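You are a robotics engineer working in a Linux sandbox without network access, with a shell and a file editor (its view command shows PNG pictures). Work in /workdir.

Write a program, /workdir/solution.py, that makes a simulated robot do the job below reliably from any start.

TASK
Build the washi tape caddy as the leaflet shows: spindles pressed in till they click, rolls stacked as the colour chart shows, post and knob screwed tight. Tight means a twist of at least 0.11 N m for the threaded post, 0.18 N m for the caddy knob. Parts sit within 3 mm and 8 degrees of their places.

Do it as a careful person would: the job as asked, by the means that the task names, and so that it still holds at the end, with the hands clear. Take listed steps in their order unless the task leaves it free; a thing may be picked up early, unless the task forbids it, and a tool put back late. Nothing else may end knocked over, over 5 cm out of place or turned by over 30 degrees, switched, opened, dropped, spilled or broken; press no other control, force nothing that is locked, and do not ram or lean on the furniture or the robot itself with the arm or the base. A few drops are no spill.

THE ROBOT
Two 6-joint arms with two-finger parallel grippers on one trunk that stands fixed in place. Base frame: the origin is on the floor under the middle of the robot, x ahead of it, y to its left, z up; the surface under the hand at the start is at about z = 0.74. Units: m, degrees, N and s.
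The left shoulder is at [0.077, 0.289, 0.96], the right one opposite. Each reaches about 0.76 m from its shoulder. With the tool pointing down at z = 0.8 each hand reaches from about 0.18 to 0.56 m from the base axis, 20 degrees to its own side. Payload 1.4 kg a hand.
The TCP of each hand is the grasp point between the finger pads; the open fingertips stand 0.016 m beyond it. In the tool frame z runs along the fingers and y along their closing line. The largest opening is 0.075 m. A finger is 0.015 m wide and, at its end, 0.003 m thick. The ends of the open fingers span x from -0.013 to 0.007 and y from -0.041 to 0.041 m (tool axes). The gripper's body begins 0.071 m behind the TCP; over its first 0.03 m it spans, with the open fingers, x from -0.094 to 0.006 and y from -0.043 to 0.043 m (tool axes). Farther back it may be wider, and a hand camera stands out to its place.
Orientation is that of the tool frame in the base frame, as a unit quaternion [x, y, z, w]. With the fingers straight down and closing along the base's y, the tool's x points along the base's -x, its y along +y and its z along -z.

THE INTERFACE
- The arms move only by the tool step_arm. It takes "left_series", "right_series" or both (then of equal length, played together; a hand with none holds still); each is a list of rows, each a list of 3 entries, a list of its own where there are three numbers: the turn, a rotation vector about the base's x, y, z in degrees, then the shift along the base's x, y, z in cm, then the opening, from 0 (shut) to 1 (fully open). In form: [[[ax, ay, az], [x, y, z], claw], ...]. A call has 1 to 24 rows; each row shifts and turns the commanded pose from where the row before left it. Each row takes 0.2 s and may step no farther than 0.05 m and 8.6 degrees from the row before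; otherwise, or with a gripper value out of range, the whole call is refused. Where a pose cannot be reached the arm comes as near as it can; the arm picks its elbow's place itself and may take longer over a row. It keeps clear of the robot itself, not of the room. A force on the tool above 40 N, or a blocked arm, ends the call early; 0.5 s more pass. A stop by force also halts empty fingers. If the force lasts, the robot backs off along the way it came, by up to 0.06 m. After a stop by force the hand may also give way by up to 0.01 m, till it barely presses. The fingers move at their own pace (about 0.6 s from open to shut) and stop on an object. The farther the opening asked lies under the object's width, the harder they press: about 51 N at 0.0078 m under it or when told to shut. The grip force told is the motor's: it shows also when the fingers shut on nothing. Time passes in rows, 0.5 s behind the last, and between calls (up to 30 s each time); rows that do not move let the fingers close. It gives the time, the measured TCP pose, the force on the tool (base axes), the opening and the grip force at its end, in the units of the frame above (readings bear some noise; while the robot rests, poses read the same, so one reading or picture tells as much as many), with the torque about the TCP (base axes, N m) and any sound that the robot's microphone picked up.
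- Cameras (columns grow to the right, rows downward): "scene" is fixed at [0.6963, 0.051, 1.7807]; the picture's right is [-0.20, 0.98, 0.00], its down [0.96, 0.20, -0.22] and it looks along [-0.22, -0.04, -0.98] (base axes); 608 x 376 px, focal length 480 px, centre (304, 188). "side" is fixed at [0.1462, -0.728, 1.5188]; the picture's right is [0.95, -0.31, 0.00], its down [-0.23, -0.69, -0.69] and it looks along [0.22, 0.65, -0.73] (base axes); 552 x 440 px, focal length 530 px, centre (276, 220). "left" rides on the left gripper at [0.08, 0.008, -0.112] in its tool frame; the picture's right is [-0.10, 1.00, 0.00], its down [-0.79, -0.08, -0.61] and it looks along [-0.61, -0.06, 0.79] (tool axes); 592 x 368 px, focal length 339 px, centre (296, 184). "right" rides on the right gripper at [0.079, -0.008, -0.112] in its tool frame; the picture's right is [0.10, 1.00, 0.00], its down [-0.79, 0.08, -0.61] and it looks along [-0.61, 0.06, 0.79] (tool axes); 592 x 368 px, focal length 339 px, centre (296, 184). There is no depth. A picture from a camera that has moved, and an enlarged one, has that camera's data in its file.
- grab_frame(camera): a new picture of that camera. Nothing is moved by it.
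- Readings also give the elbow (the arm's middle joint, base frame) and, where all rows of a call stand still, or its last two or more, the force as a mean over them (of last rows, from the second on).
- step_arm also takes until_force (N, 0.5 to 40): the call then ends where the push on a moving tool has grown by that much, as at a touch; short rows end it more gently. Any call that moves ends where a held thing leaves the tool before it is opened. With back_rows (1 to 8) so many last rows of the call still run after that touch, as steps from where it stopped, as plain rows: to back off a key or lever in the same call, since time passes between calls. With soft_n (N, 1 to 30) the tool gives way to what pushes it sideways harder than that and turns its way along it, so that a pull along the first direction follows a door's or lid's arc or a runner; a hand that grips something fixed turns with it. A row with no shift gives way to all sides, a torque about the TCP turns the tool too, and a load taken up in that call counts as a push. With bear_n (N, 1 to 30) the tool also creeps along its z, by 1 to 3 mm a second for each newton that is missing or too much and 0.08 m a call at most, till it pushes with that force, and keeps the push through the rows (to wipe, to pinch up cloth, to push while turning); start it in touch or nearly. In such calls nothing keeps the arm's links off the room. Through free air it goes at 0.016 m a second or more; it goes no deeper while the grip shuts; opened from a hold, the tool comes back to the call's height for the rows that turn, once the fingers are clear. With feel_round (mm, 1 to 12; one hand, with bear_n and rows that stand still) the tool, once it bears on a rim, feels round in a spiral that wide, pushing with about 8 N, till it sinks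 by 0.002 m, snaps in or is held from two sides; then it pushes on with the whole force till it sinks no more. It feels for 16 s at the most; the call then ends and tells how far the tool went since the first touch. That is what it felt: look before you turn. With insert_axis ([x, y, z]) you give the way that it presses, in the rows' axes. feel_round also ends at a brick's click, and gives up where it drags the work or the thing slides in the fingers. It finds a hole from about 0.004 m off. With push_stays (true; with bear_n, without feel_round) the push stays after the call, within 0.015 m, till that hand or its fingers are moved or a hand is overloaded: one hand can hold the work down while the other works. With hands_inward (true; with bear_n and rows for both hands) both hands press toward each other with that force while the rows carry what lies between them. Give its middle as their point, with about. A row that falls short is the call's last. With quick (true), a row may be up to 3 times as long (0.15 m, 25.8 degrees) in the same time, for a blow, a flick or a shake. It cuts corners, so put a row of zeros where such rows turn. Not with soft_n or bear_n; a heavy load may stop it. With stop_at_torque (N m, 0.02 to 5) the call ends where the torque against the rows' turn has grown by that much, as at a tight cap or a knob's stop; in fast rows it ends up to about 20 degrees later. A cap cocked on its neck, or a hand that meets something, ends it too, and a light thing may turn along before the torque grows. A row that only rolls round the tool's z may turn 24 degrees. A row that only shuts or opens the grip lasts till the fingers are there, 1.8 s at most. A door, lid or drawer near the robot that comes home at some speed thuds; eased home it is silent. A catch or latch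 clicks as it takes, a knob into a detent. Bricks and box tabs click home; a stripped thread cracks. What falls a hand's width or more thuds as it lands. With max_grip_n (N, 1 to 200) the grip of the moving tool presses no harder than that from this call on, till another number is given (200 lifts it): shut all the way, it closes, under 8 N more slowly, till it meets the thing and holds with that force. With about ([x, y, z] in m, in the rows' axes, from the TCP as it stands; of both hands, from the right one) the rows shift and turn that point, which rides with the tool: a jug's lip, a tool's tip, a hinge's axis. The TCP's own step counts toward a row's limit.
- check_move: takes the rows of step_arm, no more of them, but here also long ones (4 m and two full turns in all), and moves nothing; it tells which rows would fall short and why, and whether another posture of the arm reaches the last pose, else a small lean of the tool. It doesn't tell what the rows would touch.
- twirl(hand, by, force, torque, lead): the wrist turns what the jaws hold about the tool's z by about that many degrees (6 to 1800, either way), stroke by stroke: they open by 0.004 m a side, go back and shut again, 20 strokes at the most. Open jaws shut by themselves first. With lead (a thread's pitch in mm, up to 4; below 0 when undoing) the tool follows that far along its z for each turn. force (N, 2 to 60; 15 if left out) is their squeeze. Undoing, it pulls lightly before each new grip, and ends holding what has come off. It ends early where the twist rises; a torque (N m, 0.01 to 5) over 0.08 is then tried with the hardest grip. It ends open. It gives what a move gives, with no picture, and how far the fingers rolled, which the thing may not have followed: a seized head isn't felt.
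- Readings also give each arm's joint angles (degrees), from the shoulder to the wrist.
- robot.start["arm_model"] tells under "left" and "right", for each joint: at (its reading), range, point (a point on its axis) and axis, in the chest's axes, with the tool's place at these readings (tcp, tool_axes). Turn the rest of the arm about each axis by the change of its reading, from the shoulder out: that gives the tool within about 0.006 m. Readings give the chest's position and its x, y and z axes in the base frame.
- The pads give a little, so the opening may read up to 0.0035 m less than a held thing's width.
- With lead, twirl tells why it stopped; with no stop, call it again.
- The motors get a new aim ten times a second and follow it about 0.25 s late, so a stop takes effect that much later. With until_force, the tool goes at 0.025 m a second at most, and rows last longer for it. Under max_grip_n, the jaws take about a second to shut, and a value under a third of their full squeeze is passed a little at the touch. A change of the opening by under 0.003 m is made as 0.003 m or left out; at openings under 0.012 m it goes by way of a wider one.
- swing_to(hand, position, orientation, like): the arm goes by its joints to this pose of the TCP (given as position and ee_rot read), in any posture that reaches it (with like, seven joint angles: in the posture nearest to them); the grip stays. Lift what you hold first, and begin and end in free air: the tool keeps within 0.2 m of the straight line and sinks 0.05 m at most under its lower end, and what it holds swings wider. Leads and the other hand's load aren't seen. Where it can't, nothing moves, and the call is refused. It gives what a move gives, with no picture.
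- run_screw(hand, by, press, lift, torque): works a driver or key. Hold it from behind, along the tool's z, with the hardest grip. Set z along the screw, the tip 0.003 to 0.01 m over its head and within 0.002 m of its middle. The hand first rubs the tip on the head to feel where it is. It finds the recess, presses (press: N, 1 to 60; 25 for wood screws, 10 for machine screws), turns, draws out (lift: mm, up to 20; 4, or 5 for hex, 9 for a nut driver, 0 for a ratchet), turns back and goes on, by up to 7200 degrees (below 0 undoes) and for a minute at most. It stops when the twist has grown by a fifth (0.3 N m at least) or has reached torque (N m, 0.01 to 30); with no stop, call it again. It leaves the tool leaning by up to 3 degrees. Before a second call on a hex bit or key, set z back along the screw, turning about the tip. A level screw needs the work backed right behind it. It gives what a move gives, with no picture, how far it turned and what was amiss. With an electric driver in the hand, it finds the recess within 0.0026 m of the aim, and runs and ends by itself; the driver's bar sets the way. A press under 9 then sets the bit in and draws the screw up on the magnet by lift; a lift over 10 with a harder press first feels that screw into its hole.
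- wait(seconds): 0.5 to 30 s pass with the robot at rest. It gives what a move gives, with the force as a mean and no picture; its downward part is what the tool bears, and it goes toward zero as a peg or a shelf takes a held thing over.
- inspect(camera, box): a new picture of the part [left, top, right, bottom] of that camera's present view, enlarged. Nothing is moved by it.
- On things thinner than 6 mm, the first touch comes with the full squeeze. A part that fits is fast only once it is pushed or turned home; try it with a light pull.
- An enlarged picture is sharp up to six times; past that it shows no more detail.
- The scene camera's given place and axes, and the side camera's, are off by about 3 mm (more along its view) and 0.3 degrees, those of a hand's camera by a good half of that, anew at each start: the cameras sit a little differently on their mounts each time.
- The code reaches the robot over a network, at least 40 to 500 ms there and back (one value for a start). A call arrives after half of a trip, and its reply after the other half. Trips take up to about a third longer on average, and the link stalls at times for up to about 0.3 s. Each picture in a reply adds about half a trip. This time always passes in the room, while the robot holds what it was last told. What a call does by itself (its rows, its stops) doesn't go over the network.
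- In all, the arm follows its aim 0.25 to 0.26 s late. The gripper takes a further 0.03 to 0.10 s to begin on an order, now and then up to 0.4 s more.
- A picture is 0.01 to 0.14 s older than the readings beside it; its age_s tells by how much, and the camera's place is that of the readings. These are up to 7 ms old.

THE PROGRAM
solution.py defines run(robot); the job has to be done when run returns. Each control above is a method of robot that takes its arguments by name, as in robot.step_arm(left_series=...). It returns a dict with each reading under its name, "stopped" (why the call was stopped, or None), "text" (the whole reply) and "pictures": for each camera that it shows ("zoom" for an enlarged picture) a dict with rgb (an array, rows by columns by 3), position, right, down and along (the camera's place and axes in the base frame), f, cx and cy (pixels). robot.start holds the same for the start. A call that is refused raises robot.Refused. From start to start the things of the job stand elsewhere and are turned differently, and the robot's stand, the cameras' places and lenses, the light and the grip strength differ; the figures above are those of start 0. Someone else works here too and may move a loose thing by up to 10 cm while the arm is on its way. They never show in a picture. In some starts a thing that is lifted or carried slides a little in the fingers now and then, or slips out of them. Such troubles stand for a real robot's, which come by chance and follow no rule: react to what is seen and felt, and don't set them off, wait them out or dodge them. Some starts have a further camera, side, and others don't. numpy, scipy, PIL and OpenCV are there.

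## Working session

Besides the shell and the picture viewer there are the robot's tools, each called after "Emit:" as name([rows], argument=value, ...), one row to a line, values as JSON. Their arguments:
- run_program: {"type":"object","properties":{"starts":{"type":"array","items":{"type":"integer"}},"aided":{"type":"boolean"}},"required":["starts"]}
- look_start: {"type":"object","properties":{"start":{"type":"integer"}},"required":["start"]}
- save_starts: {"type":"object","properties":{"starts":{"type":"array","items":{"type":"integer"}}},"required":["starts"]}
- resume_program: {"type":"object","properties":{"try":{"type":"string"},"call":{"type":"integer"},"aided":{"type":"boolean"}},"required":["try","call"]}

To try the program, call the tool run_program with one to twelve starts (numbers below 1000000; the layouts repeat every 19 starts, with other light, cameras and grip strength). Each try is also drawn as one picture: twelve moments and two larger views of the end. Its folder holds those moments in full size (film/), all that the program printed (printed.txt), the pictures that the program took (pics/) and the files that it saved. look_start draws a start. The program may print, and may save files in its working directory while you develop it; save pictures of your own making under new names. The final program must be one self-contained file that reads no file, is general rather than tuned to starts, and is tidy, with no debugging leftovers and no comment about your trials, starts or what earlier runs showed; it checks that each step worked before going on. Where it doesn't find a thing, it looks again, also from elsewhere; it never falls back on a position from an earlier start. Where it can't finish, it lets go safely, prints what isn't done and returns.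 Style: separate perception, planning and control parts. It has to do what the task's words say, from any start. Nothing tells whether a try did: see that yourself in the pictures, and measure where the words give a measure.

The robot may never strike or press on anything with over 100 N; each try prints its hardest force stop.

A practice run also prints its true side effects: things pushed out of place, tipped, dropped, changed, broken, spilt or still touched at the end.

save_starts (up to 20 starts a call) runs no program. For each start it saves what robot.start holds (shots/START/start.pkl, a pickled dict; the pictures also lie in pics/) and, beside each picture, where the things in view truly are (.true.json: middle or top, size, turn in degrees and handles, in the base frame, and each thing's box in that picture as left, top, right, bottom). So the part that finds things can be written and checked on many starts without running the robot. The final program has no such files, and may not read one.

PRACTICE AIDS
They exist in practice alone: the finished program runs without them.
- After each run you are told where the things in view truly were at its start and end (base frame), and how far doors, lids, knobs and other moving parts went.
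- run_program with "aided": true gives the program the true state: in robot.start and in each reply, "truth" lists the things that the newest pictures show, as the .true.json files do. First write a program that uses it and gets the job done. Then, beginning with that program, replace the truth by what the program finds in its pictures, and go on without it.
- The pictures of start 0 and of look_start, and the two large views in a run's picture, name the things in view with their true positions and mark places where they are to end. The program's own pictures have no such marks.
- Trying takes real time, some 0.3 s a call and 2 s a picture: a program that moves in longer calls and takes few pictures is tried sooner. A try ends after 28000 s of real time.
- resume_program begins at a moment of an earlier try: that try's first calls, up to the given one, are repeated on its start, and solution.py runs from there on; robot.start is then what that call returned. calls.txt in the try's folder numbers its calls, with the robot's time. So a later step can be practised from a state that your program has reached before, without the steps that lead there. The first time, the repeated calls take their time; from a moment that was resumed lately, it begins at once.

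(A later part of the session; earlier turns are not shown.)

Emit:
run_program(starts=[113,86,87,88,89,90,91,92,93,95,96,97])

```text
start 113: the program ran to its end; ended at 1498 s after 832 calls; force stops 0; side effects: none; picture: runs/032_start113/film.png
truly, at the start (base frame, m): black washi roll middle [0.26, 0.278, 0.756], turned 107.0 degrees; brown washi roll middle [0.423, -0.198, 0.756], turned -159.0 degrees; grey washi roll middle [0.26, -0.44, 0.753], turned 30.0 degrees; white washi roll middle [0.399, -0.378, 0.756], turned 76.0 degrees; red washi roll middle [0.202, 0.089, 0.747], turned -7.0 degrees; orange washi roll middle [0.431, 0.134, 0.756], turned 135.0 degrees; yellow washi roll middle [0.436, 0.234, 0.756], turned -67.0 degrees; pink washi roll middle [0.333, -0.182, 0.756], turned -114.0 degrees; purple washi roll middle [0.217, -0.259, 0.747], turned -124.0 degrees; blue washi roll middle [0.321, -0.261, 0.756], turned 100.0 degrees; teal washi roll middle [0.201, 0.189, 0.747], turned 45.0 degrees; green washi roll middle [0.31, 0.063, 0.756], turned 3.0 degrees; three-armed plate middle [0.489, -0.32, 0.761], turned -90.0 degrees; threaded post middle [0.51, -0.205, 0.79], turned 90.0 degrees; spindle middle [0.355, 0.275, 0.76], turned -115.0 degrees; spindle middle [0.452, 0.066, 0.76], turned -80.0 degrees
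truly, at the end (base frame, m): black washi roll middle [0.502, -0.07, 0.774], turned -131.0 degrees; brown washi roll middle [0.502, -0.068, 0.789], turned -124.0 degrees; grey washi roll middle [0.503, -0.068, 0.804], turned 165.0 degrees; white washi roll middle [0.503, -0.067, 0.819], turned 116.0 degrees; red washi roll middle [0.435, -0.033, 0.774], turned 167.0 degrees; orange washi roll middle [0.435, -0.033, 0.789], turned -39.0 degrees; yellow washi roll middle [0.435, -0.032, 0.804], turned 97.0 degrees; pink washi roll middle [0.434, -0.032, 0.819], turned 77.0 degrees; purple washi roll middle [0.439, -0.11, 0.774], turned -161.0 degrees; blue washi roll middle [0.438, -0.109, 0.789], turned 91.0 degrees; teal washi roll middle [0.438, -0.11, 0.804], turned -6.0 degrees; green washi roll middle [0.438, -0.109, 0.819], turned 16.0 degrees; three-armed plate middle [0.469, -0.07, 0.837], turned -87.0 degrees; threaded post middle [0.458, -0.071, 0.808], turned 143.0 degrees; spindle middle [0.437, -0.111, 0.799], turned -124.0 degrees; spindle middle [0.503, -0.068, 0.799], turned -143.0 degrees
The caddy is built.
t 1498.0 exceptions 0
calls 832 cpu 284

start 86: the program ran to its end; ended at 1438 s after 683 calls; force stops 0; side effects: none; picture: runs/032_start86/film.png
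truly, at the start (base frame, m): black washi roll middle [0.402, 0.28, 0.756], turned -91.0 degrees; brown washi roll middle [0.433, -0.227, 0.756], turned -45.0 degrees; grey washi roll middle [0.367, -0.283, 0.756], turned 67.0 degrees; white washi roll middle [0.404, -0.38, 0.756], turned -10.0 degrees; red washi roll middle [0.251, -0.021, 0.747], turned 176.0 degrees; orange washi roll middle [0.311, 0.122, 0.756], turned 8.0 degrees; yellow washi roll middle [0.519, 0.25, 0.756], turned 88.0 degrees; pink washi roll middle [0.243, -0.348, 0.747], turned 57.0 degrees; purple washi roll middle [0.273, -0.099, 0.747], turned 137.0 degrees; blue washi roll middle [0.348, -0.443, 0.753], turned -100.0 degrees; teal washi roll middle [0.253, 0.221, 0.747], turned 111.0 degrees; green washi roll middle [0.237, 0.082, 0.747], turned -34.0 degrees; three-armed plate middle [0.539, -0.32, 0.761], turned -90.0 degrees; threaded post middle [0.56, -0.205, 0.79], turned 90.0 degrees; spindle middle [0.342, 0.269, 0.76], turned 5.0 degrees; spindle middle [0.468, 0.076, 0.76], turned -17.0 degrees
truly, at the end (base frame, m): black washi roll middle [0.537, -0.065, 0.774], turned -48.0 degrees; brown washi roll middle [0.537, -0.066, 0.789], turned 21.0 degrees; grey washi roll middle [0.537, -0.065, 0.804], turned 162.0 degrees; white washi roll middle [0.537, -0.066, 0.819], turned 42.0 degrees; red washi roll middle [0.469, -0.029, 0.774], turned -134.0 degrees; orange washi roll middle [0.469, -0.027, 0.789], turned -11.0 degrees; yellow washi roll middle [0.469, -0.028, 0.804], turned 54.0 degrees; pink washi roll middle [0.469, -0.028, 0.819], turned 58.0 degrees; purple washi roll middle [0.47, -0.106, 0.774], turned 28.0 degrees; blue washi roll middle [0.471,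 -0.105, 0.789], turned -88.0 degrees; teal washi roll middle [0.471, -0.105, 0.804], turned 124.0 degrees; green washi roll middle [0.471, -0.106, 0.819], turned 176.0 degrees; three-armed plate middle [0.502, -0.067, 0.837], turned -89.0 degrees; threaded post middle [0.49, -0.067, 0.808], turned 112.0 degrees; spindle middle [0.535, -0.065, 0.799], turned -95.0 degrees; spindle middle [0.469, -0.106, 0.799], turned -135.0 degrees
right spindle: the spindle is not seen in the hand
grey roll: the grey roll is not where it was
The caddy is built.
t 1438.1 exceptions 0
calls 683 cpu 326

start 87: the program ran to its end; ended at 1337 s after 684 calls; force stops 0; side effects: none; picture: runs/032_start87/film.png
truly, at the start (base frame, m): black washi roll middle [0.628, 0.263, 0.756], turned -41.0 degrees; brown washi roll middle [0.294, -0.209, 0.747], turned 160.0 degrees; grey washi roll middle [0.438, -0.184, 0.756], turned -178.0 degrees; white washi roll middle [0.518, -0.44, 0.753], turned 159.0 degrees; red washi roll middle [0.513, 0.128, 0.756], turned -14.0 degrees; orange washi roll middle [0.32, 0.066, 0.747], turned -101.0 degrees; yellow washi roll middle [0.484, 0.228, 0.756], turned 29.0 degrees; pink washi roll middle [0.401, -0.439, 0.754], turned -161.0 degrees; purple washi roll middle [0.318, -0.295, 0.747], turned 155.0 degrees; blue washi roll middle [0.391, -0.302, 0.756], turned -22.0 degrees; teal washi roll middle [0.328, 0.303, 0.747], turned 124.0 degrees; green washi roll middle [0.408, 0.056, 0.756], turned 99.0 degrees; three-armed plate middle [0.589, -0.32, 0.761], turned -90.0 degrees; threaded post middle [0.61, -0.205, 0.79], turned 90.0 degrees; spindle middle [0.543, 0.203, 0.76], turned -82.0 degrees; spindle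 middle [0.605, 0.026, 0.76], turned -23.0 degrees
truly, at the end (base frame, m): black washi roll middle [0.572, -0.063, 0.774], turned -37.0 degrees; brown washi roll middle [0.573, -0.062, 0.789], turned 75.0 degrees; grey washi roll middle [0.572, -0.063, 0.804], turned 146.0 degrees; white washi roll middle [0.572, -0.061, 0.819], turned -107.0 degrees; red washi roll middle [0.508, -0.017, 0.774], turned -40.0 degrees; orange washi roll middle [0.508, -0.017, 0.789], turned -127.0 degrees; yellow washi roll middle [0.508, -0.019, 0.804], turned -35.0 degrees; pink washi roll middle [0.508, -0.017, 0.819], turned 15.0 degrees; purple washi roll middle [0.502, -0.095, 0.774], turned 119.0 degrees; blue washi roll middle [0.502, -0.096, 0.789], turned -69.0 degrees; teal washi roll middle [0.502, -0.096, 0.804], turned 159.0 degrees; green washi roll middle [0.502, -0.095, 0.819], turned -126.0 degrees; three-armed plate middle [0.538, -0.059, 0.837], turned -95.0 degrees; threaded post middle [0.526, -0.059, 0.808], turned 106.0 degrees; spindle middle [0.571, -0.062, 0.799], turned 95.0 degrees; spindle middle [0.5, -0.096, 0.799], turned -140.0 degrees
The caddy is built.
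t 1336.5 exceptions 0
calls 684 cpu 323

start 88: the program ran to its end; ended at 1529 s after 693 calls; force stops 0; side effects: none; picture: runs/032_start88/film.png
truly, at the start (base frame, m): black washi roll middle [0.596, 0.286, 0.756], turned -64.0 degrees; brown washi roll middle [0.297, -0.194, 0.747], turned 137.0 degrees; grey washi roll middle [0.325, -0.444, 0.747], turned 168.0 degrees; white washi roll middle [0.465, -0.35, 0.756], turned -129.0 degrees; red washi roll middle [0.497, 0.091, 0.756], turned -170.0 degrees; orange washi roll middle [0.353, 0.143, 0.756], turned -116.0 degrees; yellow washi roll middle [0.392, 0.22, 0.756], turned -26.0 degrees; pink washi roll middle [0.299, -0.087, 0.747], turned 109.0 degrees; purple washi roll middle [0.297, -0.315, 0.747], turned 151.0 degrees; blue washi roll middle [0.567, -0.429, 0.756], turned 29.0 degrees; teal washi roll middle [0.343, 0.059, 0.754], turned -22.0 degrees; green washi roll middle [0.562, 0.143, 0.756], turned 95.0 degrees; three-armed plate middle [0.589, -0.32, 0.761], turned -90.0 degrees; threaded post middle [0.61, -0.205, 0.79], turned 90.0 degrees; spindle middle [0.449, 0.27, 0.76], turned 33.0 degrees; spindle middle [0.529, 0.034, 0.76], turned -75.0 degrees
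truly, at the end (base frame, m): black washi roll middle [0.581, -0.061, 0.774], turned -42.0 degrees; brown washi roll middle [0.581, -0.061, 0.789], turned 59.0 degrees; grey washi roll middle [0.581, -0.063, 0.804], turned 145.0 degrees; white washi roll middle [0.581, -0.061, 0.819], turned -47.0 degrees; red washi roll middle [0.511, -0.024, 0.774], turned -138.0 degrees; orange washi roll middle [0.511, -0.027, 0.789], turned -164.0 degrees; yellow washi roll middle [0.513, -0.027, 0.804], turned -34.0 degrees; pink washi roll middle [0.512, -0.027, 0.819], turned 112.0 degrees; purple washi roll middle [0.516, -0.103, 0.774], turned -9.0 degrees; blue washi roll middle [0.516, -0.104, 0.789], turned 69.0 degrees; teal washi roll middle [0.516, -0.104, 0.804], turned -120.0 degrees; green washi roll middle [0.516, -0.104, 0.819], turned 88.0 degrees; three-armed plate middle [0.547, -0.064, 0.837], turned -88.0 degrees; threaded post middle [0.535, -0.064, 0.808], turned 113.0 degrees; spindle middle [0.512, -0.026, 0.799], turned 92.0 degrees; spindle middle [0.514, -0.104, 0.799], turned -104.0 degrees
post: the post is not where it was
post: no hand can get at the post
purple roll: the purple roll is not where it was
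The caddy is built.
t 1528.8 exceptions 0
calls 693 cpu 371

start 89: the program ran to its end; ended at 1230 s after 645 calls; force stops 0; side effects: none; picture: runs/032_start89/film.png
truly, at the start (base frame, m): black washi roll middle [0.481, 0.362, 0.756], turned -93.0 degrees; brown washi roll middle [0.19, -0.177, 0.747], turned -70.0 degrees; grey washi roll middle [0.191, -0.101, 0.747], turned 67.0 degrees; white washi roll middle [0.321, -0.285, 0.756], turned -85.0 degrees; red washi roll middle [0.187, 0.174, 0.747], turned 66.0 degrees; orange washi roll middle [0.333, 0.149, 0.756], turned -56.0 degrees; yellow washi roll middle [0.417, 0.369, 0.756], turned -13.0 degrees; pink washi roll middle [0.38, -0.175, 0.756], turned 78.0 degrees; purple washi roll middle [0.449, -0.094, 0.756], turned -130.0 degrees; blue washi roll middle [0.244, -0.248, 0.755], turned 24.0 degrees; teal washi roll middle [0.19, 0.105, 0.747], turned 35.0 degrees; green washi roll middle [0.193, 0.39, 0.747], turned -26.0 degrees; three-armed plate middle [0.489, -0.22, 0.761], turned -90.0 degrees; threaded post middle [0.51, -0.105, 0.79], turned 90.0 degrees; spindle middle [0.34, 0.301, 0.76], turned 36.0 degrees; spindle middle [0.208, 0.264, 0.751], turned 67.0 degrees
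truly, at the end (base frame, m): black washi roll middle [0.487, 0.035, 0.774], turned 178.0 degrees; brown washi roll middle [0.489, 0.033, 0.789], turned -19.0 degrees; grey washi roll middle [0.489, 0.033, 0.804], turned 119.0 degrees; white washi roll middle [0.489, 0.033, 0.819], turned 17.0 degrees; red washi roll middle [0.42, 0.07, 0.774], turned 108.0 degrees; orange washi roll middle [0.421, 0.07, 0.789], turned 106.0 degrees; yellow washi roll middle [0.421, 0.07, 0.804], turned 129.0 degrees; pink washi roll middle [0.42, 0.07, 0.819], turned -92.0 degrees; purple washi roll middle [0.423, -0.005, 0.774], turned -139.0 degrees; blue washi roll middle [0.423, -0.006, 0.789], turned -46.0 degrees; teal washi roll middle [0.423, -0.007, 0.804], turned -147.0 degrees; green washi roll middle [0.422, -0.008, 0.819], turned 70.0 degrees; three-armed plate middle [0.455, 0.033, 0.837], turned -89.0 degrees; threaded post middle [0.443, 0.033, 0.808], turned 112.0 degrees; spindle middle [0.488, 0.034, 0.799], turned 133.0 degrees; spindle middle [0.42, 0.072, 0.799], turned 160.0 degrees
The caddy is built.
t 1230.2 exceptions 0
calls 645 cpu 233

start 90: the program ran to its end; ended at 1235 s after 630 calls; force stops 0; side effects: none; picture: runs/032_start90/film.png
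truly, at the start (base frame, m): black washi roll middle [0.369, 0.204, 0.756], turned 66.0 degrees; brown washi roll middle [0.5, -0.325, 0.756], turned -82.0 degrees; grey washi roll middle [0.507, -0.238, 0.756], turned 157.0 degrees; white washi roll middle [0.421, -0.47, 0.756], turned 149.0 degrees; red washi roll middle [0.559, 0.126, 0.756], turned -163.0 degrees; orange washi roll middle [0.482, 0.018, 0.756], turned -95.0 degrees; yellow washi roll middle [0.532, 0.205, 0.756], turned 10.0 degrees; pink washi roll middle [0.292, -0.201, 0.747], turned 137.0 degrees; purple washi roll middle [0.287, -0.463, 0.747], turned 8.0 degrees; blue washi roll middle [0.308, -0.38, 0.747], turned -74.0 degrees; teal washi roll middle [0.297, -0.105, 0.747], turned 114.0 degrees; green washi roll middle [0.307, 0.034, 0.747], turned -51.0 degrees; three-armed plate middle [0.589, -0.37, 0.761], turned -90.0 degrees; threaded post middle [0.61, -0.255, 0.79], turned 90.0 degrees; spindle middle [0.629, 0.224, 0.76], turned -19.0 degrees; spindle middle [0.404, 0.031, 0.76], turned -4.0 degrees
truly, at the end (base frame, m): black washi roll middle [0.582, -0.118, 0.774], turned -25.0 degrees; brown washi roll middle [0.582, -0.117, 0.789], turned -4.0 degrees; grey washi roll middle [0.582, -0.117, 0.804], turned -115.0 degrees; white washi roll middle [0.582, -0.118, 0.819], turned -143.0 degrees; red washi roll middle [0.519, -0.076, 0.774], turned 143.0 degrees; orange washi roll middle [0.518, -0.076, 0.789], turned -109.0 degrees; yellow washi roll middle [0.516, -0.077, 0.804], turned -103.0 degrees; pink washi roll middle [0.516, -0.075, 0.819], turned 103.0 degrees; purple washi roll middle [0.514, -0.154, 0.774], turned 16.0 degrees; blue washi roll middle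 [0.513, -0.154, 0.789], turned -87.0 degrees; teal washi roll middle [0.513, -0.155, 0.804], turned -81.0 degrees; green washi roll middle [0.513, -0.155, 0.819], turned 87.0 degrees; three-armed plate middle [0.549, -0.117, 0.837], turned -93.0 degrees; threaded post middle [0.539, -0.116, 0.808], turned 108.0 degrees; spindle middle [0.518, -0.076, 0.799], turned 160.0 degrees; spindle middle [0.583, -0.118, 0.799], turned -134.0 degrees
The caddy is built.
t 1234.5 exceptions 0
calls 630 cpu 256

start 91: the program ran to its end; ended at 1279 s after 627 calls; force stops 0; side effects: none; picture: runs/032_start91/film.png
truly, at the start (base frame, m): black washi roll middle [0.272, 0.456, 0.752], turned -107.0 degrees; brown washi roll middle [0.387, -0.122, 0.756], turned 46.0 degrees; grey washi roll middle [0.487, -0.271, 0.756], turned 5.0 degrees; white washi roll middle [0.384, -0.274, 0.756], turned 18.0 degrees; red washi roll middle [0.202, 0.172, 0.747], turned -19.0 degrees; orange washi roll middle [0.434, 0.277, 0.756], turned -164.0 degrees; yellow washi roll middle [0.45, 0.452, 0.753], turned 130.0 degrees; pink washi roll middle [0.207, -0.185, 0.747], turned 6.0 degrees; purple washi roll middle [0.205, -0.01, 0.747], turned 40.0 degrees; blue washi roll middle [0.271, -0.072, 0.756], turned 172.0 degrees; teal washi roll middle [0.192, 0.095, 0.747], turned 76.0 degrees; green washi roll middle [0.32, 0.296, 0.756], turned 87.0 degrees; three-armed plate middle [0.489, -0.17, 0.761], turned -90.0 degrees; threaded post middle [0.51, -0.055, 0.79], turned 90.0 degrees; spindle middle [0.51, 0.35, 0.793], turned 90.0 degrees; spindle middle [0.26, 0.271, 0.76], turned 42.0 degrees
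truly, at the end (base frame, m): black washi roll middle [0.487, 0.076, 0.774], turned 133.0 degrees; brown washi roll middle [0.488, 0.076, 0.789], turned 87.0 degrees; grey washi roll middle [0.488, 0.077, 0.804], turned 134.0 degrees; white washi roll middle [0.488, 0.077, 0.819], turned 168.0 degrees; red washi roll middle [0.42, 0.114, 0.774], turned 101.0 degrees; orange washi roll middle [0.421, 0.115, 0.789], turned -147.0 degrees; yellow washi roll middle [0.42, 0.115, 0.804], turned -77.0 degrees; pink washi roll middle [0.42, 0.114, 0.819], turned 47.0 degrees; purple washi roll middle [0.42, 0.039, 0.774], turned -140.0 degrees; blue washi roll middle [0.421, 0.037, 0.789], turned 175.0 degrees; teal washi roll middle [0.421, 0.037, 0.804], turned 38.0 degrees; green washi roll middle [0.421, 0.037, 0.819], turned 88.0 degrees; three-armed plate middle [0.454, 0.077, 0.837], turned -90.0 degrees; threaded post middle [0.442, 0.077, 0.808], turned 70.0 degrees; spindle middle [0.487, 0.078, 0.799], turned 70.0 degrees; spindle middle [0.42, 0.038, 0.799], turned 142.0 degrees
yellow roll: the yellow roll is not where it was
The caddy is built.
t 1278.6 exceptions 0
calls 627 cpu 243

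start 92: the program ran to its end; ended at 1571 s after 716 calls; force stops 0; side effects: none; picture: runs/032_start92/film.png
truly, at the start (base frame, m): black washi roll middle [0.479, 0.286, 0.756], turned 143.0 degrees; brown washi roll middle [0.36, -0.333, 0.756], turned -88.0 degrees; grey washi roll middle [0.437, -0.307, 0.756], turned 130.0 degrees; white washi roll middle [0.44, -0.421, 0.756], turned 166.0 degrees; red washi roll middle [0.418, 0.104, 0.756], turned -85.0 degrees; orange washi roll middle [0.303, 0.296, 0.753], turned 45.0 degrees; yellow washi roll middle [0.38, 0.226, 0.756], turned 113.0 degrees; pink washi roll middle [0.247, -0.183, 0.747], turned 102.0 degrees; purple washi roll middle [0.319, -0.419, 0.756], turned -100.0 degrees; blue washi roll middle [0.262, -0.342, 0.747], turned -129.0 degrees; teal washi roll middle [0.25, 0.205, 0.747], turned 20.0 degrees; green washi roll middle [0.251, 0.049, 0.747], turned 86.0 degrees; three-armed plate middle [0.539, -0.32, 0.761], turned -90.0 degrees; threaded post middle [0.56, -0.205, 0.79], turned 90.0 degrees; spindle middle [0.565, 0.262, 0.76], turned 164.0 degrees; spindle middle [0.518, 0.13, 0.76], turned 74.0 degrees
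truly, at the end (base frame, m): black washi roll middle [0.532, -0.071, 0.774], turned 103.0 degrees; brown washi roll middle [0.534, -0.073, 0.789], turned -107.0 degrees; grey washi roll middle [0.535, -0.072, 0.804], turned 119.0 degrees; white washi roll middle [0.535, -0.071, 0.819], turned 126.0 degrees; red washi roll middle [0.467, -0.033, 0.774], turned -106.0 degrees; orange washi roll middle [0.468, -0.032, 0.789], turned 65.0 degrees; yellow washi roll middle [0.468, -0.033, 0.804], turned -76.0 degrees; pink washi roll middle [0.468, -0.033, 0.819], turned -57.0 degrees; purple washi roll middle [0.467, -0.109, 0.774], turned 136.0 degrees; blue washi roll middle [0.467, -0.109, 0.789], turned -119.0 degrees; teal washi roll middle [0.467, -0.109, 0.804], turned 21.0 degrees; green washi roll middle [0.468, -0.11, 0.819], turned -82.0 degrees; three-armed plate middle [0.483, -0.081, 0.837], turned 150.0 degrees; threaded post middle [0.489, -0.072, 0.808], turned 111.0 degrees; spindle middle [0.466, -0.033, 0.799], turned 36.0 degrees; spindle middle [0.466, -0.111, 0.799], turned 154.0 degrees
plate: the plate does not go on
plate: the plate is not seen in the hand
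The caddy is built.
t 1570.6 exceptions 0
calls 716 cpu 264

start 93: the program ran to its end; ended at 1311 s after 603 calls; force stops 0; side effects: none; picture: runs/032_start93/film.png
truly, at the start (base frame, m): black washi roll middle [0.371, 0.251, 0.756], turned -95.0 degrees; brown washi roll middle [0.338, -0.356, 0.753], turned -62.0 degrees; grey washi roll middle [0.31, -0.121, 0.747], turned -150.0 degrees; white washi roll middle [0.489, -0.345, 0.756], turned -64.0 degrees; red washi roll middle [0.406, 0.117, 0.756], turned 65.0 degrees; orange washi roll middle [0.531, 0.113, 0.756], turned -75.0 degrees; yellow washi roll middle [0.503, 0.327, 0.756], turned 9.0 degrees; pink washi roll middle [0.395, -0.155, 0.756], turned 59.0 degrees; purple washi roll middle [0.404, -0.279, 0.756], turned 31.0 degrees; blue washi roll middle [0.313, -0.23, 0.747], turned -124.0 degrees; teal washi roll middle [0.292, 0.151, 0.747], turned 41.0 degrees; green washi roll middle [0.48, 0.207, 0.756], turned -60.0 degrees; three-armed plate middle [0.589, -0.27, 0.761], turned -90.0 degrees; threaded post middle [0.61, -0.155, 0.79], turned 90.0 degrees; spindle middle [0.617, 0.289, 0.761], turned -102.0 degrees; spindle middle [0.561, 0.21, 0.761], turned -3.0 degrees
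truly, at the end (base frame, m): black washi roll middle [0.579, -0.013, 0.774], turned -146.0 degrees; brown washi roll middle [0.582, -0.011, 0.789], turned -102.0 degrees; grey washi roll middle [0.582, -0.01, 0.804], turned 128.0 degrees; white washi roll middle [0.581, -0.013, 0.819], turned -36.0 degrees; red washi roll middle [0.515, 0.028, 0.774], turned -6.0 degrees; orange washi roll middle [0.514, 0.028, 0.789], turned -125.0 degrees; yellow washi roll middle [0.515, 0.028, 0.804], turned -81.0 degrees; pink washi roll middle [0.515, 0.029, 0.819], turned 30.0 degrees; purple washi roll middle [0.513, -0.048, 0.774], turned 29.0 degrees; blue washi roll middle [0.514, -0.049, 0.789], turned -176.0 degrees; teal washi roll middle [0.513, -0.048, 0.804], turned -11.0 degrees; green washi roll middle [0.513, -0.05, 0.819], turned -128.0 degrees; three-armed plate middle [0.53, -0.001, 0.837], turned 29.0 degrees; threaded post middle [0.535, -0.01, 0.808], turned 99.0 degrees; spindle middle [0.512, -0.049, 0.799], turned -162.0 degrees; spindle middle [0.58, -0.011, 0.799], turned -157.0 degrees
The caddy is built.
t 1310.9 exceptions 0
calls 603 cpu 211

start 95: the program ran to its end; ended at 1499 s after 661 calls; force stops 0; side effects: none; picture: runs/032_start95/film.png
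truly, at the start (base frame, m): black washi roll middle [0.438, 0.281, 0.756], turned 133.0 degrees; brown washi roll middle [0.303, -0.131, 0.747], turned -73.0 degrees; grey washi roll middle [0.496, -0.311, 0.756], turned -29.0 degrees; white washi roll middle [0.477, -0.446, 0.752], turned 140.0 degrees; red washi roll middle [0.293, 0.229, 0.747], turned -82.0 degrees; orange washi roll middle [0.419, 0.069, 0.756], turned -58.0 degrees; yellow washi roll middle [0.564, 0.243, 0.756], turned -114.0 degrees; pink washi roll middle [0.549, -0.189, 0.756], turned 125.0 degrees; purple washi roll middle [0.395, -0.348, 0.756], turned -98.0 degrees; blue washi roll middle [0.391, -0.416, 0.756], turned 116.0 degrees; teal washi roll middle [0.304, -0.038, 0.747], turned -8.0 degrees; green washi roll middle [0.295, 0.15, 0.747], turned 109.0 degrees; three-armed plate middle [0.589, -0.32, 0.761], turned -90.0 degrees; threaded post middle [0.61, -0.205, 0.79], turned 90.0 degrees; spindle middle [0.506, 0.318, 0.751], turned 95.0 degrees; spindle middle [0.492, 0.038, 0.761], turned -104.0 degrees
truly, at the end (base frame, m): black washi roll middle [0.585, -0.059, 0.774], turned -176.0 degrees; brown washi roll middle [0.586, -0.056, 0.789], turned -172.0 degrees; grey washi roll middle [0.586, -0.056, 0.804], turned -7.0 degrees; white washi roll middle [0.586, -0.057, 0.819], turned -88.0 degrees; red washi roll middle [0.518, -0.021, 0.774], turned 178.0 degrees; orange washi roll middle [0.518, -0.021, 0.789], turned -117.0 degrees; yellow washi roll middle [0.518, -0.021, 0.804], turned -91.0 degrees; pink washi roll middle [0.518, -0.021, 0.819], turned 147.0 degrees; purple washi roll middle [0.521, -0.098, 0.774], turned -165.0 degrees; blue washi roll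 middle [0.519, -0.098, 0.789], turned 88.0 degrees; teal washi roll middle [0.521, -0.099, 0.804], turned 142.0 degrees; green washi roll middle [0.521, -0.099, 0.819], turned 70.0 degrees; three-armed plate middle [0.552, -0.059, 0.837], turned -88.0 degrees; threaded post middle [0.54, -0.059, 0.808], turned 111.0 degrees; spindle middle [0.517, -0.021, 0.799], turned 60.0 degrees; spindle middle [0.519, -0.098, 0.799], turned -77.0 degrees
back spindle: the spindle is not where it was
The caddy is built.
t 1498.9 exceptions 0
calls 661 cpu 292

start 96: the program ran to its end; ended at 1224 s after 622 calls; force stops 0; side effects: none; picture: runs/032_start96/film.png
truly, at the start (base frame, m): black washi roll middle [0.415, 0.384, 0.756], turned -114.0 degrees; brown washi roll middle [0.247, -0.1, 0.747], turned 161.0 degrees; grey washi roll middle [0.429, -0.189, 0.756], turned -3.0 degrees; white washi roll middle [0.396, -0.31, 0.756], turned -56.0 degrees; red washi roll middle [0.459, 0.148, 0.756], turned -107.0 degrees; orange washi roll middle [0.38, 0.257, 0.756], turned -53.0 degrees; yellow washi roll middle [0.326, 0.321, 0.756], turned 99.0 degrees; pink washi roll middle [0.253, -0.201, 0.747], turned -5.0 degrees; purple washi roll middle [0.373, -0.104, 0.756], turned -96.0 degrees; blue washi roll middle [0.242, -0.29, 0.747], turned 40.0 degrees; teal washi roll middle [0.493, 0.264, 0.756], turned 128.0 degrees; green washi roll middle [0.313, 0.16, 0.756], turned -137.0 degrees; three-armed plate middle [0.539, -0.22, 0.761], turned -90.0 degrees; threaded post middle [0.56, -0.105, 0.79], turned 90.0 degrees; spindle middle [0.495, 0.316, 0.76], turned -87.0 degrees; spindle middle [0.315, 0.248, 0.76], turned -60.0 degrees
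truly, at the end (base frame, m): black washi roll middle [0.535, 0.029, 0.774], turned -136.0 degrees; brown washi roll middle [0.533, 0.03, 0.789], turned -131.0 degrees; grey washi roll middle [0.534, 0.03, 0.804], turned -45.0 degrees; white washi roll middle [0.535, 0.029, 0.819], turned -37.0 degrees; red washi roll middle [0.468, 0.07, 0.774], turned -100.0 degrees; orange washi roll middle [0.468, 0.07, 0.789], turned 54.0 degrees; yellow washi roll middle [0.468, 0.07, 0.804], turned -134.0 degrees; pink washi roll middle [0.468, 0.07, 0.819], turned -20.0 degrees; purple washi roll middle [0.466, -0.006, 0.774], turned 81.0 degrees; blue washi roll middle [0.464, -0.007, 0.789], turned 48.0 degrees; teal washi roll middle [0.466, -0.008, 0.804], turned 137.0 degrees; green washi roll middle [0.465, -0.008, 0.819], turned -89.0 degrees; three-armed plate middle [0.5, 0.031, 0.837], turned -92.0 degrees; threaded post middle [0.488, 0.032, 0.808], turned 108.0 degrees; spindle middle [0.533, 0.03, 0.799], turned 41.0 degrees; spindle middle [0.465, -0.007, 0.799], turned -164.0 degrees
The caddy is built.
t 1223.7 exceptions 0
calls 622 cpu 209

start 97: the program ran to its end; ended at 1355 s after 724 calls; force stops 0; side effects: none; picture: runs/032_start97/film.png
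truly, at the start (base frame, m): black washi roll middle [0.625, 0.343, 0.747], turned 148.0 degrees; brown washi roll middle [0.519, -0.207, 0.756], turned 115.0 degrees; grey washi roll middle [0.533, -0.289, 0.756], turned -27.0 degrees; white washi roll middle [0.572, -0.382, 0.756], turned 54.0 degrees; red washi roll middle [0.388, 0.286, 0.747], turned -56.0 degrees; orange washi roll middle [0.44, 0.173, 0.753], turned 159.0 degrees; yellow washi roll middle [0.477, 0.301, 0.753], turned 76.0 degrees; pink washi roll middle [0.441, -0.185, 0.754], turned -129.0 degrees; purple washi roll middle [0.396, -0.301, 0.747], turned 157.0 degrees; blue washi roll middle [0.407, -0.394, 0.747], turned -111.0 degrees; teal washi roll middle [0.394, -0.039, 0.747], turned -156.0 degrees; green washi roll middle [0.659, 0.058, 0.756], turned 98.0 degrees; three-armed plate middle [0.689, -0.32, 0.761], turned -90.0 degrees; threaded post middle [0.71, -0.205, 0.79], turned 90.0 degrees; spindle middle [0.481, 0.23, 0.76], turned 120.0 degrees; spindle middle [0.498, 0.15, 0.76], turned -38.0 degrees
truly, at the end (base frame, m): black washi roll middle [0.689, -0.058, 0.774], turned 95.0 degrees; brown washi roll middle [0.687, -0.059, 0.789], turned 111.0 degrees; grey washi roll middle [0.687, -0.059, 0.804], turned 10.0 degrees; white washi roll middle [0.687, -0.059, 0.819], turned 22.0 degrees; red washi roll middle [0.62, -0.027, 0.774], turned -140.0 degrees; orange washi roll middle [0.618, -0.028, 0.789], turned 85.0 degrees; yellow washi roll middle [0.617, -0.028, 0.804], turned -40.0 degrees; pink washi roll middle [0.617, -0.027, 0.819], turned -86.0 degrees; purple washi roll middle [0.625, -0.102, 0.774], turned -129.0 degrees; blue washi roll middle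 [0.624, -0.102, 0.789], turned 15.0 degrees; teal washi roll middle [0.625, -0.105, 0.804], turned 150.0 degrees; green washi roll middle [0.624, -0.103, 0.819], turned 102.0 degrees; three-armed plate middle [0.655, -0.063, 0.837], turned -85.0 degrees; threaded post middle [0.644, -0.063, 0.808], turned 95.0 degrees; spindle middle [0.689, -0.059, 0.799], turned -112.0 degrees; spindle middle [0.618, -0.026, 0.799], turned 91.0 degrees
The caddy is built.
t 1354.5 exceptions 0
calls 724 cpu 231
```

```bash
cd /workdir; for s in 86 88; do echo "== $s"; grep -B8 -A6 "MISHAP" runs/032_start$s/notes.txt | grep -v "follow\|CKPT" | cut -c1-170; done; echo == 92;  sed -n '/STEP plate/,/STEP knob/p' runs/032_start92/notes.txt | grep -v "follow\|CKPT" | cut -c1-170; grep -c ASIDE runs/032_*/notes.txt; grep -h TIGHT runs/032_*/notes.txt | head
```

```text
== 86
[217]   reversed 4.242 against 7.832
[219] shut 0.0217 39.9 [-0.29  0.07  0.01  0.96 -0.27  0.44]
[221] place 0.4124 lean 65
[224]   anchor left sup=0.71/315 d=[-0.25 -0.17 -0.1  -0.68 -2.3   2.2 ] sd=[0.07 0.13 0.09 0.25 0.07 0.07]
[224]   held sup=0.37/282 d=[ -7.52 -13.79   0.12  13.14  -8.2    0.95] sd=[0.32 0.37 0.49 0.22 0.21 0.17] wide 1.336 3.673 DISPUTED
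[224]   reversed 4.057 against 4.224
[224] MISHAP the spindle is not seen in the hand
[224] STEP right spindle 484.8
[225] set down spindle [ 0.33 -0.    0.76] 1.26 0 0
[244] doubted []
[249]   anchor left sup=0.78/594 d=[ 0.17 -0.01 -0.37  1.33 -1.84  0.48] sd=[0.1  0.08 0.12 0.16 0.48 0.22]
[250]   anchor right sup=0.80/650 d=[ 0.24  0.15  0.05 -0.37  5.45  2.1 ] sd=[0.14 0.1  0.21 0.23 0.48 0.22]
--
[317] slid [-0.05 -0.07 -0.06  1.77 -0.72  3.19] [-4.2, -1.1, 0.2]
[321]   anchor right sup=0.65/248 d=[-0.17  0.17  0.22 -0.89 -0.44  1.94] sd=[0.09 0.1  0.11 0.16 0.12 0.19]
[321]   seated sup=0.85/176 d=[  0.08  -0.32   1.22   1.24  -0.44 -25.75] sd=[0.33 0.31 1.21 0.18 0.16 0.17] [ 1.28 -0.43 -0.25]
[321] STEP grey roll 699.9
[323] pick grey roll right 2.351 sup=0.97/136 d=[ -0.01   0.16  -0.    -7.23 -17.64  -1.34] sd=[0.19 0.21 0.5  0.05 0.17 0.19]
[325] pick grey roll right 2.778 sup=0.08/150 d=[ 0.02 -0.22 -0.   -0.56  0.52  4.06] sd=[0.48 0.44 0.5  0.71 0.31 0.73]
[325] MISHAP the grey roll is not where it was
[325] STEP grey roll 708.8
[339] doubted []
[343] pick grey roll right 2.343 sup=0.96/151 d=[-0.4  -0.03 -0.    2.04 -3.67 -1.82] sd=[0.21 0.24 0.5  0.06 0.21 0.22]
[345] shut 0.0388 15.8 [-0.01  0.02  0.05 -0.89 -0.75  0.29]
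[347]   anchor left sup=0.71/818 d=[ 0.12 -0.02  0.07  0.87 -2.68  0.14] sd=[0.13 0.09 0.11 0.15 0.48 0.21]
== 88
[14] doubted []
[14] parts 22 {'back': ['black', 'brown', 'grey', 'white'], 'left': ['red', 'orange', 'yellow', 'pink'], 'right': ['purple', 'blue', 'teal', 'green']}
[30] calibration 7 [-0.17  0.03 -0.46  4.48  1.03 -1.52] 22
[45] calibration 7 [-0.06  0.73 -0.34 -1.77 -0.23 -0.76] 22
[45] STEP post 113.5
[50] pick post right 0.4215 sup=0.15/183 d=[-0.05  0.04 -0.   -1.89 10.51  0.24] sd=[0.43 0.25 0.5  0.19 0.6  0.43]
[50] MISHAP the post is not where it was
[50] STEP post 128
[68] doubted []
[73]   anchor left sup=0.80/224 d=[-0.04  0.   -0.04  0.95 -2.81 -0.86] sd=[0.08 0.08 0.23 0.15 0.46 0.22]
[74]   anchor right sup=0.73/239 d=[-0.13  0.04  0.82  0.91  2.46  0.3 ] sd=[0.08 0.09 0.22 0.26 0.47 0.25]
[74]   seated sup=0.13/399 d=[-0.02 -0.04 -0.01 -0.2   0.1  -1.61] sd=[0.24 0.23 0.25 0.18 0.22 0.23] [-0.17  0.08  3.14]
[78] MISHAP no hand can get at the post
[78] STEP post 201.1
[92] doubted []
[97]   anchor left sup=0.82/223 d=[ 0.07 -0.06 -0.15  0.76 -2.47 -1.37] sd=[0.08 0.07 0.2  0.15 0.45 0.22]
[98]   anchor right sup=0.72/239 d=[-0.05 -0.05  0.73  1.85  2.46  1.63] sd=[0.09 0.09 0.26 0.28 0.5  0.26]
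[98]   seated sup=0.13/399 d=[-0.   -0.04 -0.01 -0.16  0.07 -1.45] sd=[0.24 0.23 0.25 0.17 0.22 0.23] [-0.14  0.07  3.3 ]
--
[431] peck 0 before [ -0.45  -0.46  -0.91  -0.56  -4.99 -26.56] after [ 0.    0.    0.   -0.78 -0.09 -5.42] aside [0. 0.] [0.0, -0.1, 0.9]
[432] slid [ 0.18 -0.2  -0.09 -0.9  -0.31  0.63] [6.8, -3.2, 3.7]
[436]   anchor left sup=0.74/733 d=[0.16 0.12 0.08 0.72 0.17 0.54] sd=[0.09 0.07 0.07 0.1  0.16 0.12]
[436]   seated sup=0.71/269 d=[  0.31   0.1    0.82  -1.28  -0.17 -10.03] sd=[0.27 0.28 1.11 0.16 0.24 0.17] [-1.29 -0.13  0.47]
[436] STEP purple roll 936
[439] pick purple roll right 1.748 sup=0.06/137 d=[  0.01  -0.02   0.   -20.98  15.32   0.86] sd=[0.49 0.49 0.5  0.21 0.74 1.19]
[439] MISHAP the purple roll is not where it was
[439] STEP purple roll 945
[457] doubted []
[462] pick purple roll right 1.766 sup=0.84/149 d=[ 0.29 -0.17 -0.   -1.81 -1.04 -1.31] sd=[0.32 0.34 0.5  0.05 0.11 0.3 ]
[465] shut 0.0392 13.2 [ 0.01 -0.15 -0.01  0.32  0.65 -0.61]
[467]   anchor left sup=0.74/1134 d=[-0.25 -0.22 -0.33  0.82 -2.21 -0.42] sd=[0.11 0.08 0.1  0.17 0.52 0.21]
== 92
[451] STEP plate 945.6
[453] pick plate right 0.8845 sup=0.94/122 d=[-0.26 -0.33  0.11  3.03 -2.53  0.22] sd=[0.23 0.17 0.13 0.35 0.07 0.38]
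[457] shut 0.0316 25.8 [-0.34 -0.39 -0.09  1.37 -0.39  1.51]
[459] place 0.57 lean 25
[462]   anchor right sup=0.58/97 d=[ 0.32 -0.09  0.97  3.78 -2.18 -1.95] sd=[0.21 0.23 0.27 0.46 0.24 0.65]
[462]   held sup=0.67/479 d=[ 0.44  0.39 -0.53  1.55  0.3  -0.94] sd=[0.15 0.15 0.17 0.24 0.18 0.16] wide 11.31 11.44 
[462] align [ -0.41  -0.65   1.09   3.47  -3.47 -19.47]
[465]   anchor right sup=0.58/75 d=[-0.33 -0.43  1.13 -1.86 -1.17  3.78] sd=[0.18 0.12 0.21 0.26 0.18 0.38]
[465]   held sup=0.67/467 d=[-0.36 -0.02 -0.07 -3.69 -0.07  3.  ] sd=[0.16 0.15 0.18 0.24 0.17 0.17] wide 6.208 11.15 
[468]   anchor right sup=0.63/58 d=[-0.26 -0.56 -0.83  0.65 -1.14 -0.07] sd=[0.2  0.14 0.22 0.25 0.19 0.31]
[468]   held sup=0.62/478 d=[-0.5   2.9  -0.29 -0.61 -0.25  0.72] sd=[0.18 0.17 0.2  0.3  0.18 0.19] near 10.32 10.1 
[468] peck 0 before [-0.03 -0.58  1.76  1.47 -0.83  2.41] after [0.   0.   0.   0.52 0.15 0.18] aside [0. 0.] [1.4, 1.7, 4.6]
[471]   anchor right sup=0.68/74 d=[ 0.4   0.76  1.12 -2.72  2.03  0.3 ] sd=[0.18 0.14 0.2  0.22 0.18 0.25]
[471]   held sup=0.64/475 d=[ 0.09  4.13  0.43 -1.39 -0.03  0.93] sd=[0.16 0.15 0.18 0.28 0.18 0.16] wide 0.2467 10.59 
[471] peck 1 before [ 0.4  -3.31 -0.7  -0.52 -0.15  3.32] after [ 0.    0.    0.   -0.5  -3.49  0.39] aside [-0.  0.] [-1.2, -0.9, 3.8]
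[474]   anchor right sup=0.66/134 d=[ 0.02  0.55 -0.62  0.15  0.18 -0.93] sd=[0.13 0.09 0.16 0.21 0.15 0.22]
[474]   held sup=0.66/485 d=[ 0.05  3.74  0.34  1.11  0.19 -0.47] sd=[0.15 0.14 0.19 0.29 0.19 0.16] wide 0.3954 11.24 
[474] peck 2 before [ 0.32 -3.27  0.37  0.5   3.49  3.11] after [0.   0.   0.   0.46 1.29 0.24] aside [ 0. -0.] [-0.6, -0.2, 5.4]
[474] MISHAP the plate does not go on
[474] STEP plate 985.2
[475] set down plate [0.35 0.03 0.75] 13.53 0 0
[495] doubted ['knob']
[500] pick plate right 5.646 sup=0.91/123 d=[ 0.27 -0.04  0.1   1.65  1.96 -2.13] sd=[0.23 0.17 0.13 0.29 0.2  0.37]
[503] shut 0.0312 27 [ 0.25 -0.   -0.04  2.68 -1.94  5.44]
[505]   anchor left sup=0.54/1230 d=[-0.03 -0.14  0.26  1.97 -3.32  2.35] sd=[0.12 0.09 0.13 0.14 0.55 0.23]
[505] place 0.2758 lean 25
[508]   anchor right sup=0.70/59 d=[-0.33  0.19  1.84  3.09 -0.15 -1.51] sd=[0.28 0.27 0.4  0.4  0.34 0.57]
[508]   held sup=0.67/471 d=[-0.09  0.42 -0.08  1.93  0.29 -0.42] sd=[0.16 0.15 0.18 0.27 0.18 0.17] wide 11.15 11.32 
[508] align [ -0.27  -0.14   1.72   1.76   1.42 -16.32]
[511]   anchor right sup=0.60/52 d=[-0.23 -0.45  1.4  -1.89  1.36  2.45] sd=[0.29 0.17 0.38 0.37 0.27 0.62]
[511]   held sup=0.62/461 d=[-0.35  0.05 -0.12 -2.84 -0.11  2.27] sd=[0.17 0.15 0.18 0.25 0.17 0.16] wide 9.875 10.11 
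[514]   anchor right sup=0.68/42 d=[-0.7   0.3   0.3   1.16 -1.47 -0.34] sd=[0.19 0.18 0.17 0.4  0.18 0.57]
[514]   held sup=0.57/475 d=[ 0.15 -0.1  -0.03  1.07  0.07 -0.83] sd=[0.18 0.16 0.18 0.28 0.18 0.17] wide 9.121 9.217 
[514] peck 0 before [ 0.11 -0.64  1.52  1.68  0.7  -0.84] after [ 0.    0.    0.   -0.49 -0.77 -4.99] aside [0. 0.] [0.7, 0.1, 0.8]
[517]   anchor right sup=0.68/61 d=[ 0.52 -0.07  0.77 -2.94  0.57  0.92] sd=[0.14 0.15 0.15 0.28 0.16 0.34]
[517]   held sup=0.56/472 d=[ 0.35  1.27  0.19 -2.7  -0.12  1.92] sd=[0.18 0.16 0.18 0.27 0.17 0.17] wide 6.944 8.904 
[517] peck 0 before [-0.5   0.37  0.36  0.49  0.77  0.49] after [ 0.    0.    0.   -1.35 -0.87  0.44] aside [0. 0.] [-2.1, -2.2, 6.2]
[520]   anchor right sup=0.71/54 d=[ 0.01 -0.23  0.2   0.19 -0.93  0.47] sd=[0.15 0.16 0.15 0.28 0.17 0.33]
[520]   held sup=0.55/479 d=[ 0.14  0.48  0.09 -0.79 -0.02  0.53] sd=[0.18 0.16 0.19 0.29 0.18 0.17] wide 8.712 8.798 
[520] peck 1 before [ 0.   -1.31  0.58  1.35  0.87  3.06] after [ 0.    0.    0.   -1.2  -0.82  0.35] aside [-0.  0.] [1.3, 1.3, 7.1]
[523]   anchor right sup=0.73/47 d=[-0.35  0.02  0.77 -1.08 -0.96  0.6 ] sd=[0.17 0.17 0.16 0.32 0.18 0.36]
[523]   held sup=0.53/481 d=[ 0.14  0.14  0.17 -1.25  0.07  0.77] sd=[0.2  0.17 0.21 0.32 0.18 0.19] near 8.265 7.47 
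[523] peck 2 before [ 0.08 -1.32  0.6   1.2   0.82  3.15] after [ 0.    0.    0.   -1.15 -0.45  0.28] aside [ 0. -0.] [2.2, 1.8, 9.0]
[526]   anchor right sup=0.84/32 d=[-0.95 -0.   -0.55  3.19  0.22 -4.37] sd=[0.17 0.32 0.17 0.37 0.17 0.64]
[526]   held sup=0.47/471 d=[-0.04  0.88 -0.17  0.06 -0.13  0.05] sd=[0.19 0.18 0.21 0.33 0.19 0.21] near 6.938 7.67 DISPUTED
[526] MISHAP the plate is not seen in the hand
[526] STEP plate 1092
[527] set down plate [0.35 0.03 0.75] 3.867 0 0
[547] doubted ['knob']
[552] pick plate left 7.296 sup=0.61/180 d=[-0.24 -0.32 -0.21  4.39 -3.5   7.44] sd=[0.13 0.17 0.19 0.25 0.44 0.25]
[555] pick plate right 9.682 sup=0.82/164 d=[ 0.32  0.15  0.4  -2.44  3.12 -0.65] sd=[0.33 0.34 0.13 0.15 0.19 0.37]
[558] shut 0.0312 28.5 [-0.95  0.02 -0.19  0.24  1.32  3.38]
[560]   anchor left sup=0.55/1294 d=[ 0.01 -0.08  0.26  2.35 -2.05  2.57] sd=[0.12 0.09 0.13 0.14 0.55 0.23]
[560] place 1.974 lean 7.078e-15
[564]   anchor right sup=0.81/626 d=[-0.07  0.03 -0.24  0.85 -1.13  0.07] sd=[0.12 0.1  0.07 0.08 0.11 0.26]
[564]   held sup=0.71/276 d=[-0.78 -0.43  0.29  0.37 -0.23  0.77] sd=[0.21 0.2  0.2  0.16 0.24 0.21] near 9.302 9.188 
[564] align [  0.18   0.81  -0.87   1.66   0.42 -17.68]
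[567]   anchor right sup=0.80/580 d=[-0.01 -0.12  0.02  0.52  0.38  0.37] sd=[0.11 0.1  0.07 0.08 0.09 0.25]
[567]   held sup=0.70/287 d=[-0.34 -0.35 -0.04 -0.01 -0.14 -0.45] sd=[0.18 0.18 0.17 0.15 0.24 0.21] wide 9.304 9.313 
[570]   anchor right sup=0.79/545 d=[ 0.09  0.03  0.09  0.18 -0.07  0.37] sd=[0.11 0.1  0.07 0.07 0.09 0.26]
[570]   held sup=0.69/304 d=[ 0.01  0.13  0.03 -0.01 -0.01 -0.08] sd=[0.18 0.18 0.16 0.15 0.24 0.21] wide 9.344 9.379 
[570] peck 0 before [ 0.46  0.26  0.01 -0.8   0.98 -0.16] after [ 0.    0.    0.   -0.71 -1.24 -6.71] aside [0. 0.] [1.7, 1.0, -0.1]
[573]   anchor right sup=0.78/540 d=[ 0.01  0.    0.06  0.2  -0.16 -0.45] sd=[0.1  0.09 0.07 0.07 0.08 0.25]
[573]   held sup=0.69/289 d=[ 0.04 -0.05  0.03 -0.1   0.15  0.26] sd=[0.19 0.19 0.18 0.15 0.25 0.22] near 9.126 9.124 
[573] peck 0 before [ 0.1  -0.38  0.39  0.71  1.24  2.21] after [ 0.    0.    0.   -0.03 -0.41 -3.9 ] aside [0. 0.] [-1.1, -0.7, 1.1]
[574] slid [-0.03  0.17 -0.35  0.19 -0.21  1.28] [3.2, 2.3, 3.0]
[578]   anchor right sup=0.74/597 d=[-0.13  0.08  0.01 -1.26  0.96  0.04] sd=[0.11 0.1  0.07 0.07 0.09 0.25]
[578]   seated sup=0.71/423 d=[ 0.04 -0.26 -0.24 -0.11 -0.25 -7.55] sd=[0.19 0.19 0.17 0.15 0.25 0.21] [-0.09 -0.25  0.45]
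[578] STEP knob 1205
runs/032_start113/notes.txt:0
runs/032_start86/notes.txt:0
runs/032_start87/notes.txt:1
runs/032_start88/notes.txt:0
runs/032_start89/notes.txt:0
runs/032_start90/notes.txt:0
runs/032_start91/notes.txt:0
runs/032_start92/notes.txt:0
runs/032_start93/notes.txt:1
runs/032_start95/notes.txt:0
runs/032_start96/notes.txt:0
runs/032_start97/notes.txt:0
[180]   TIGHT -1.681 18.97 21.26
```

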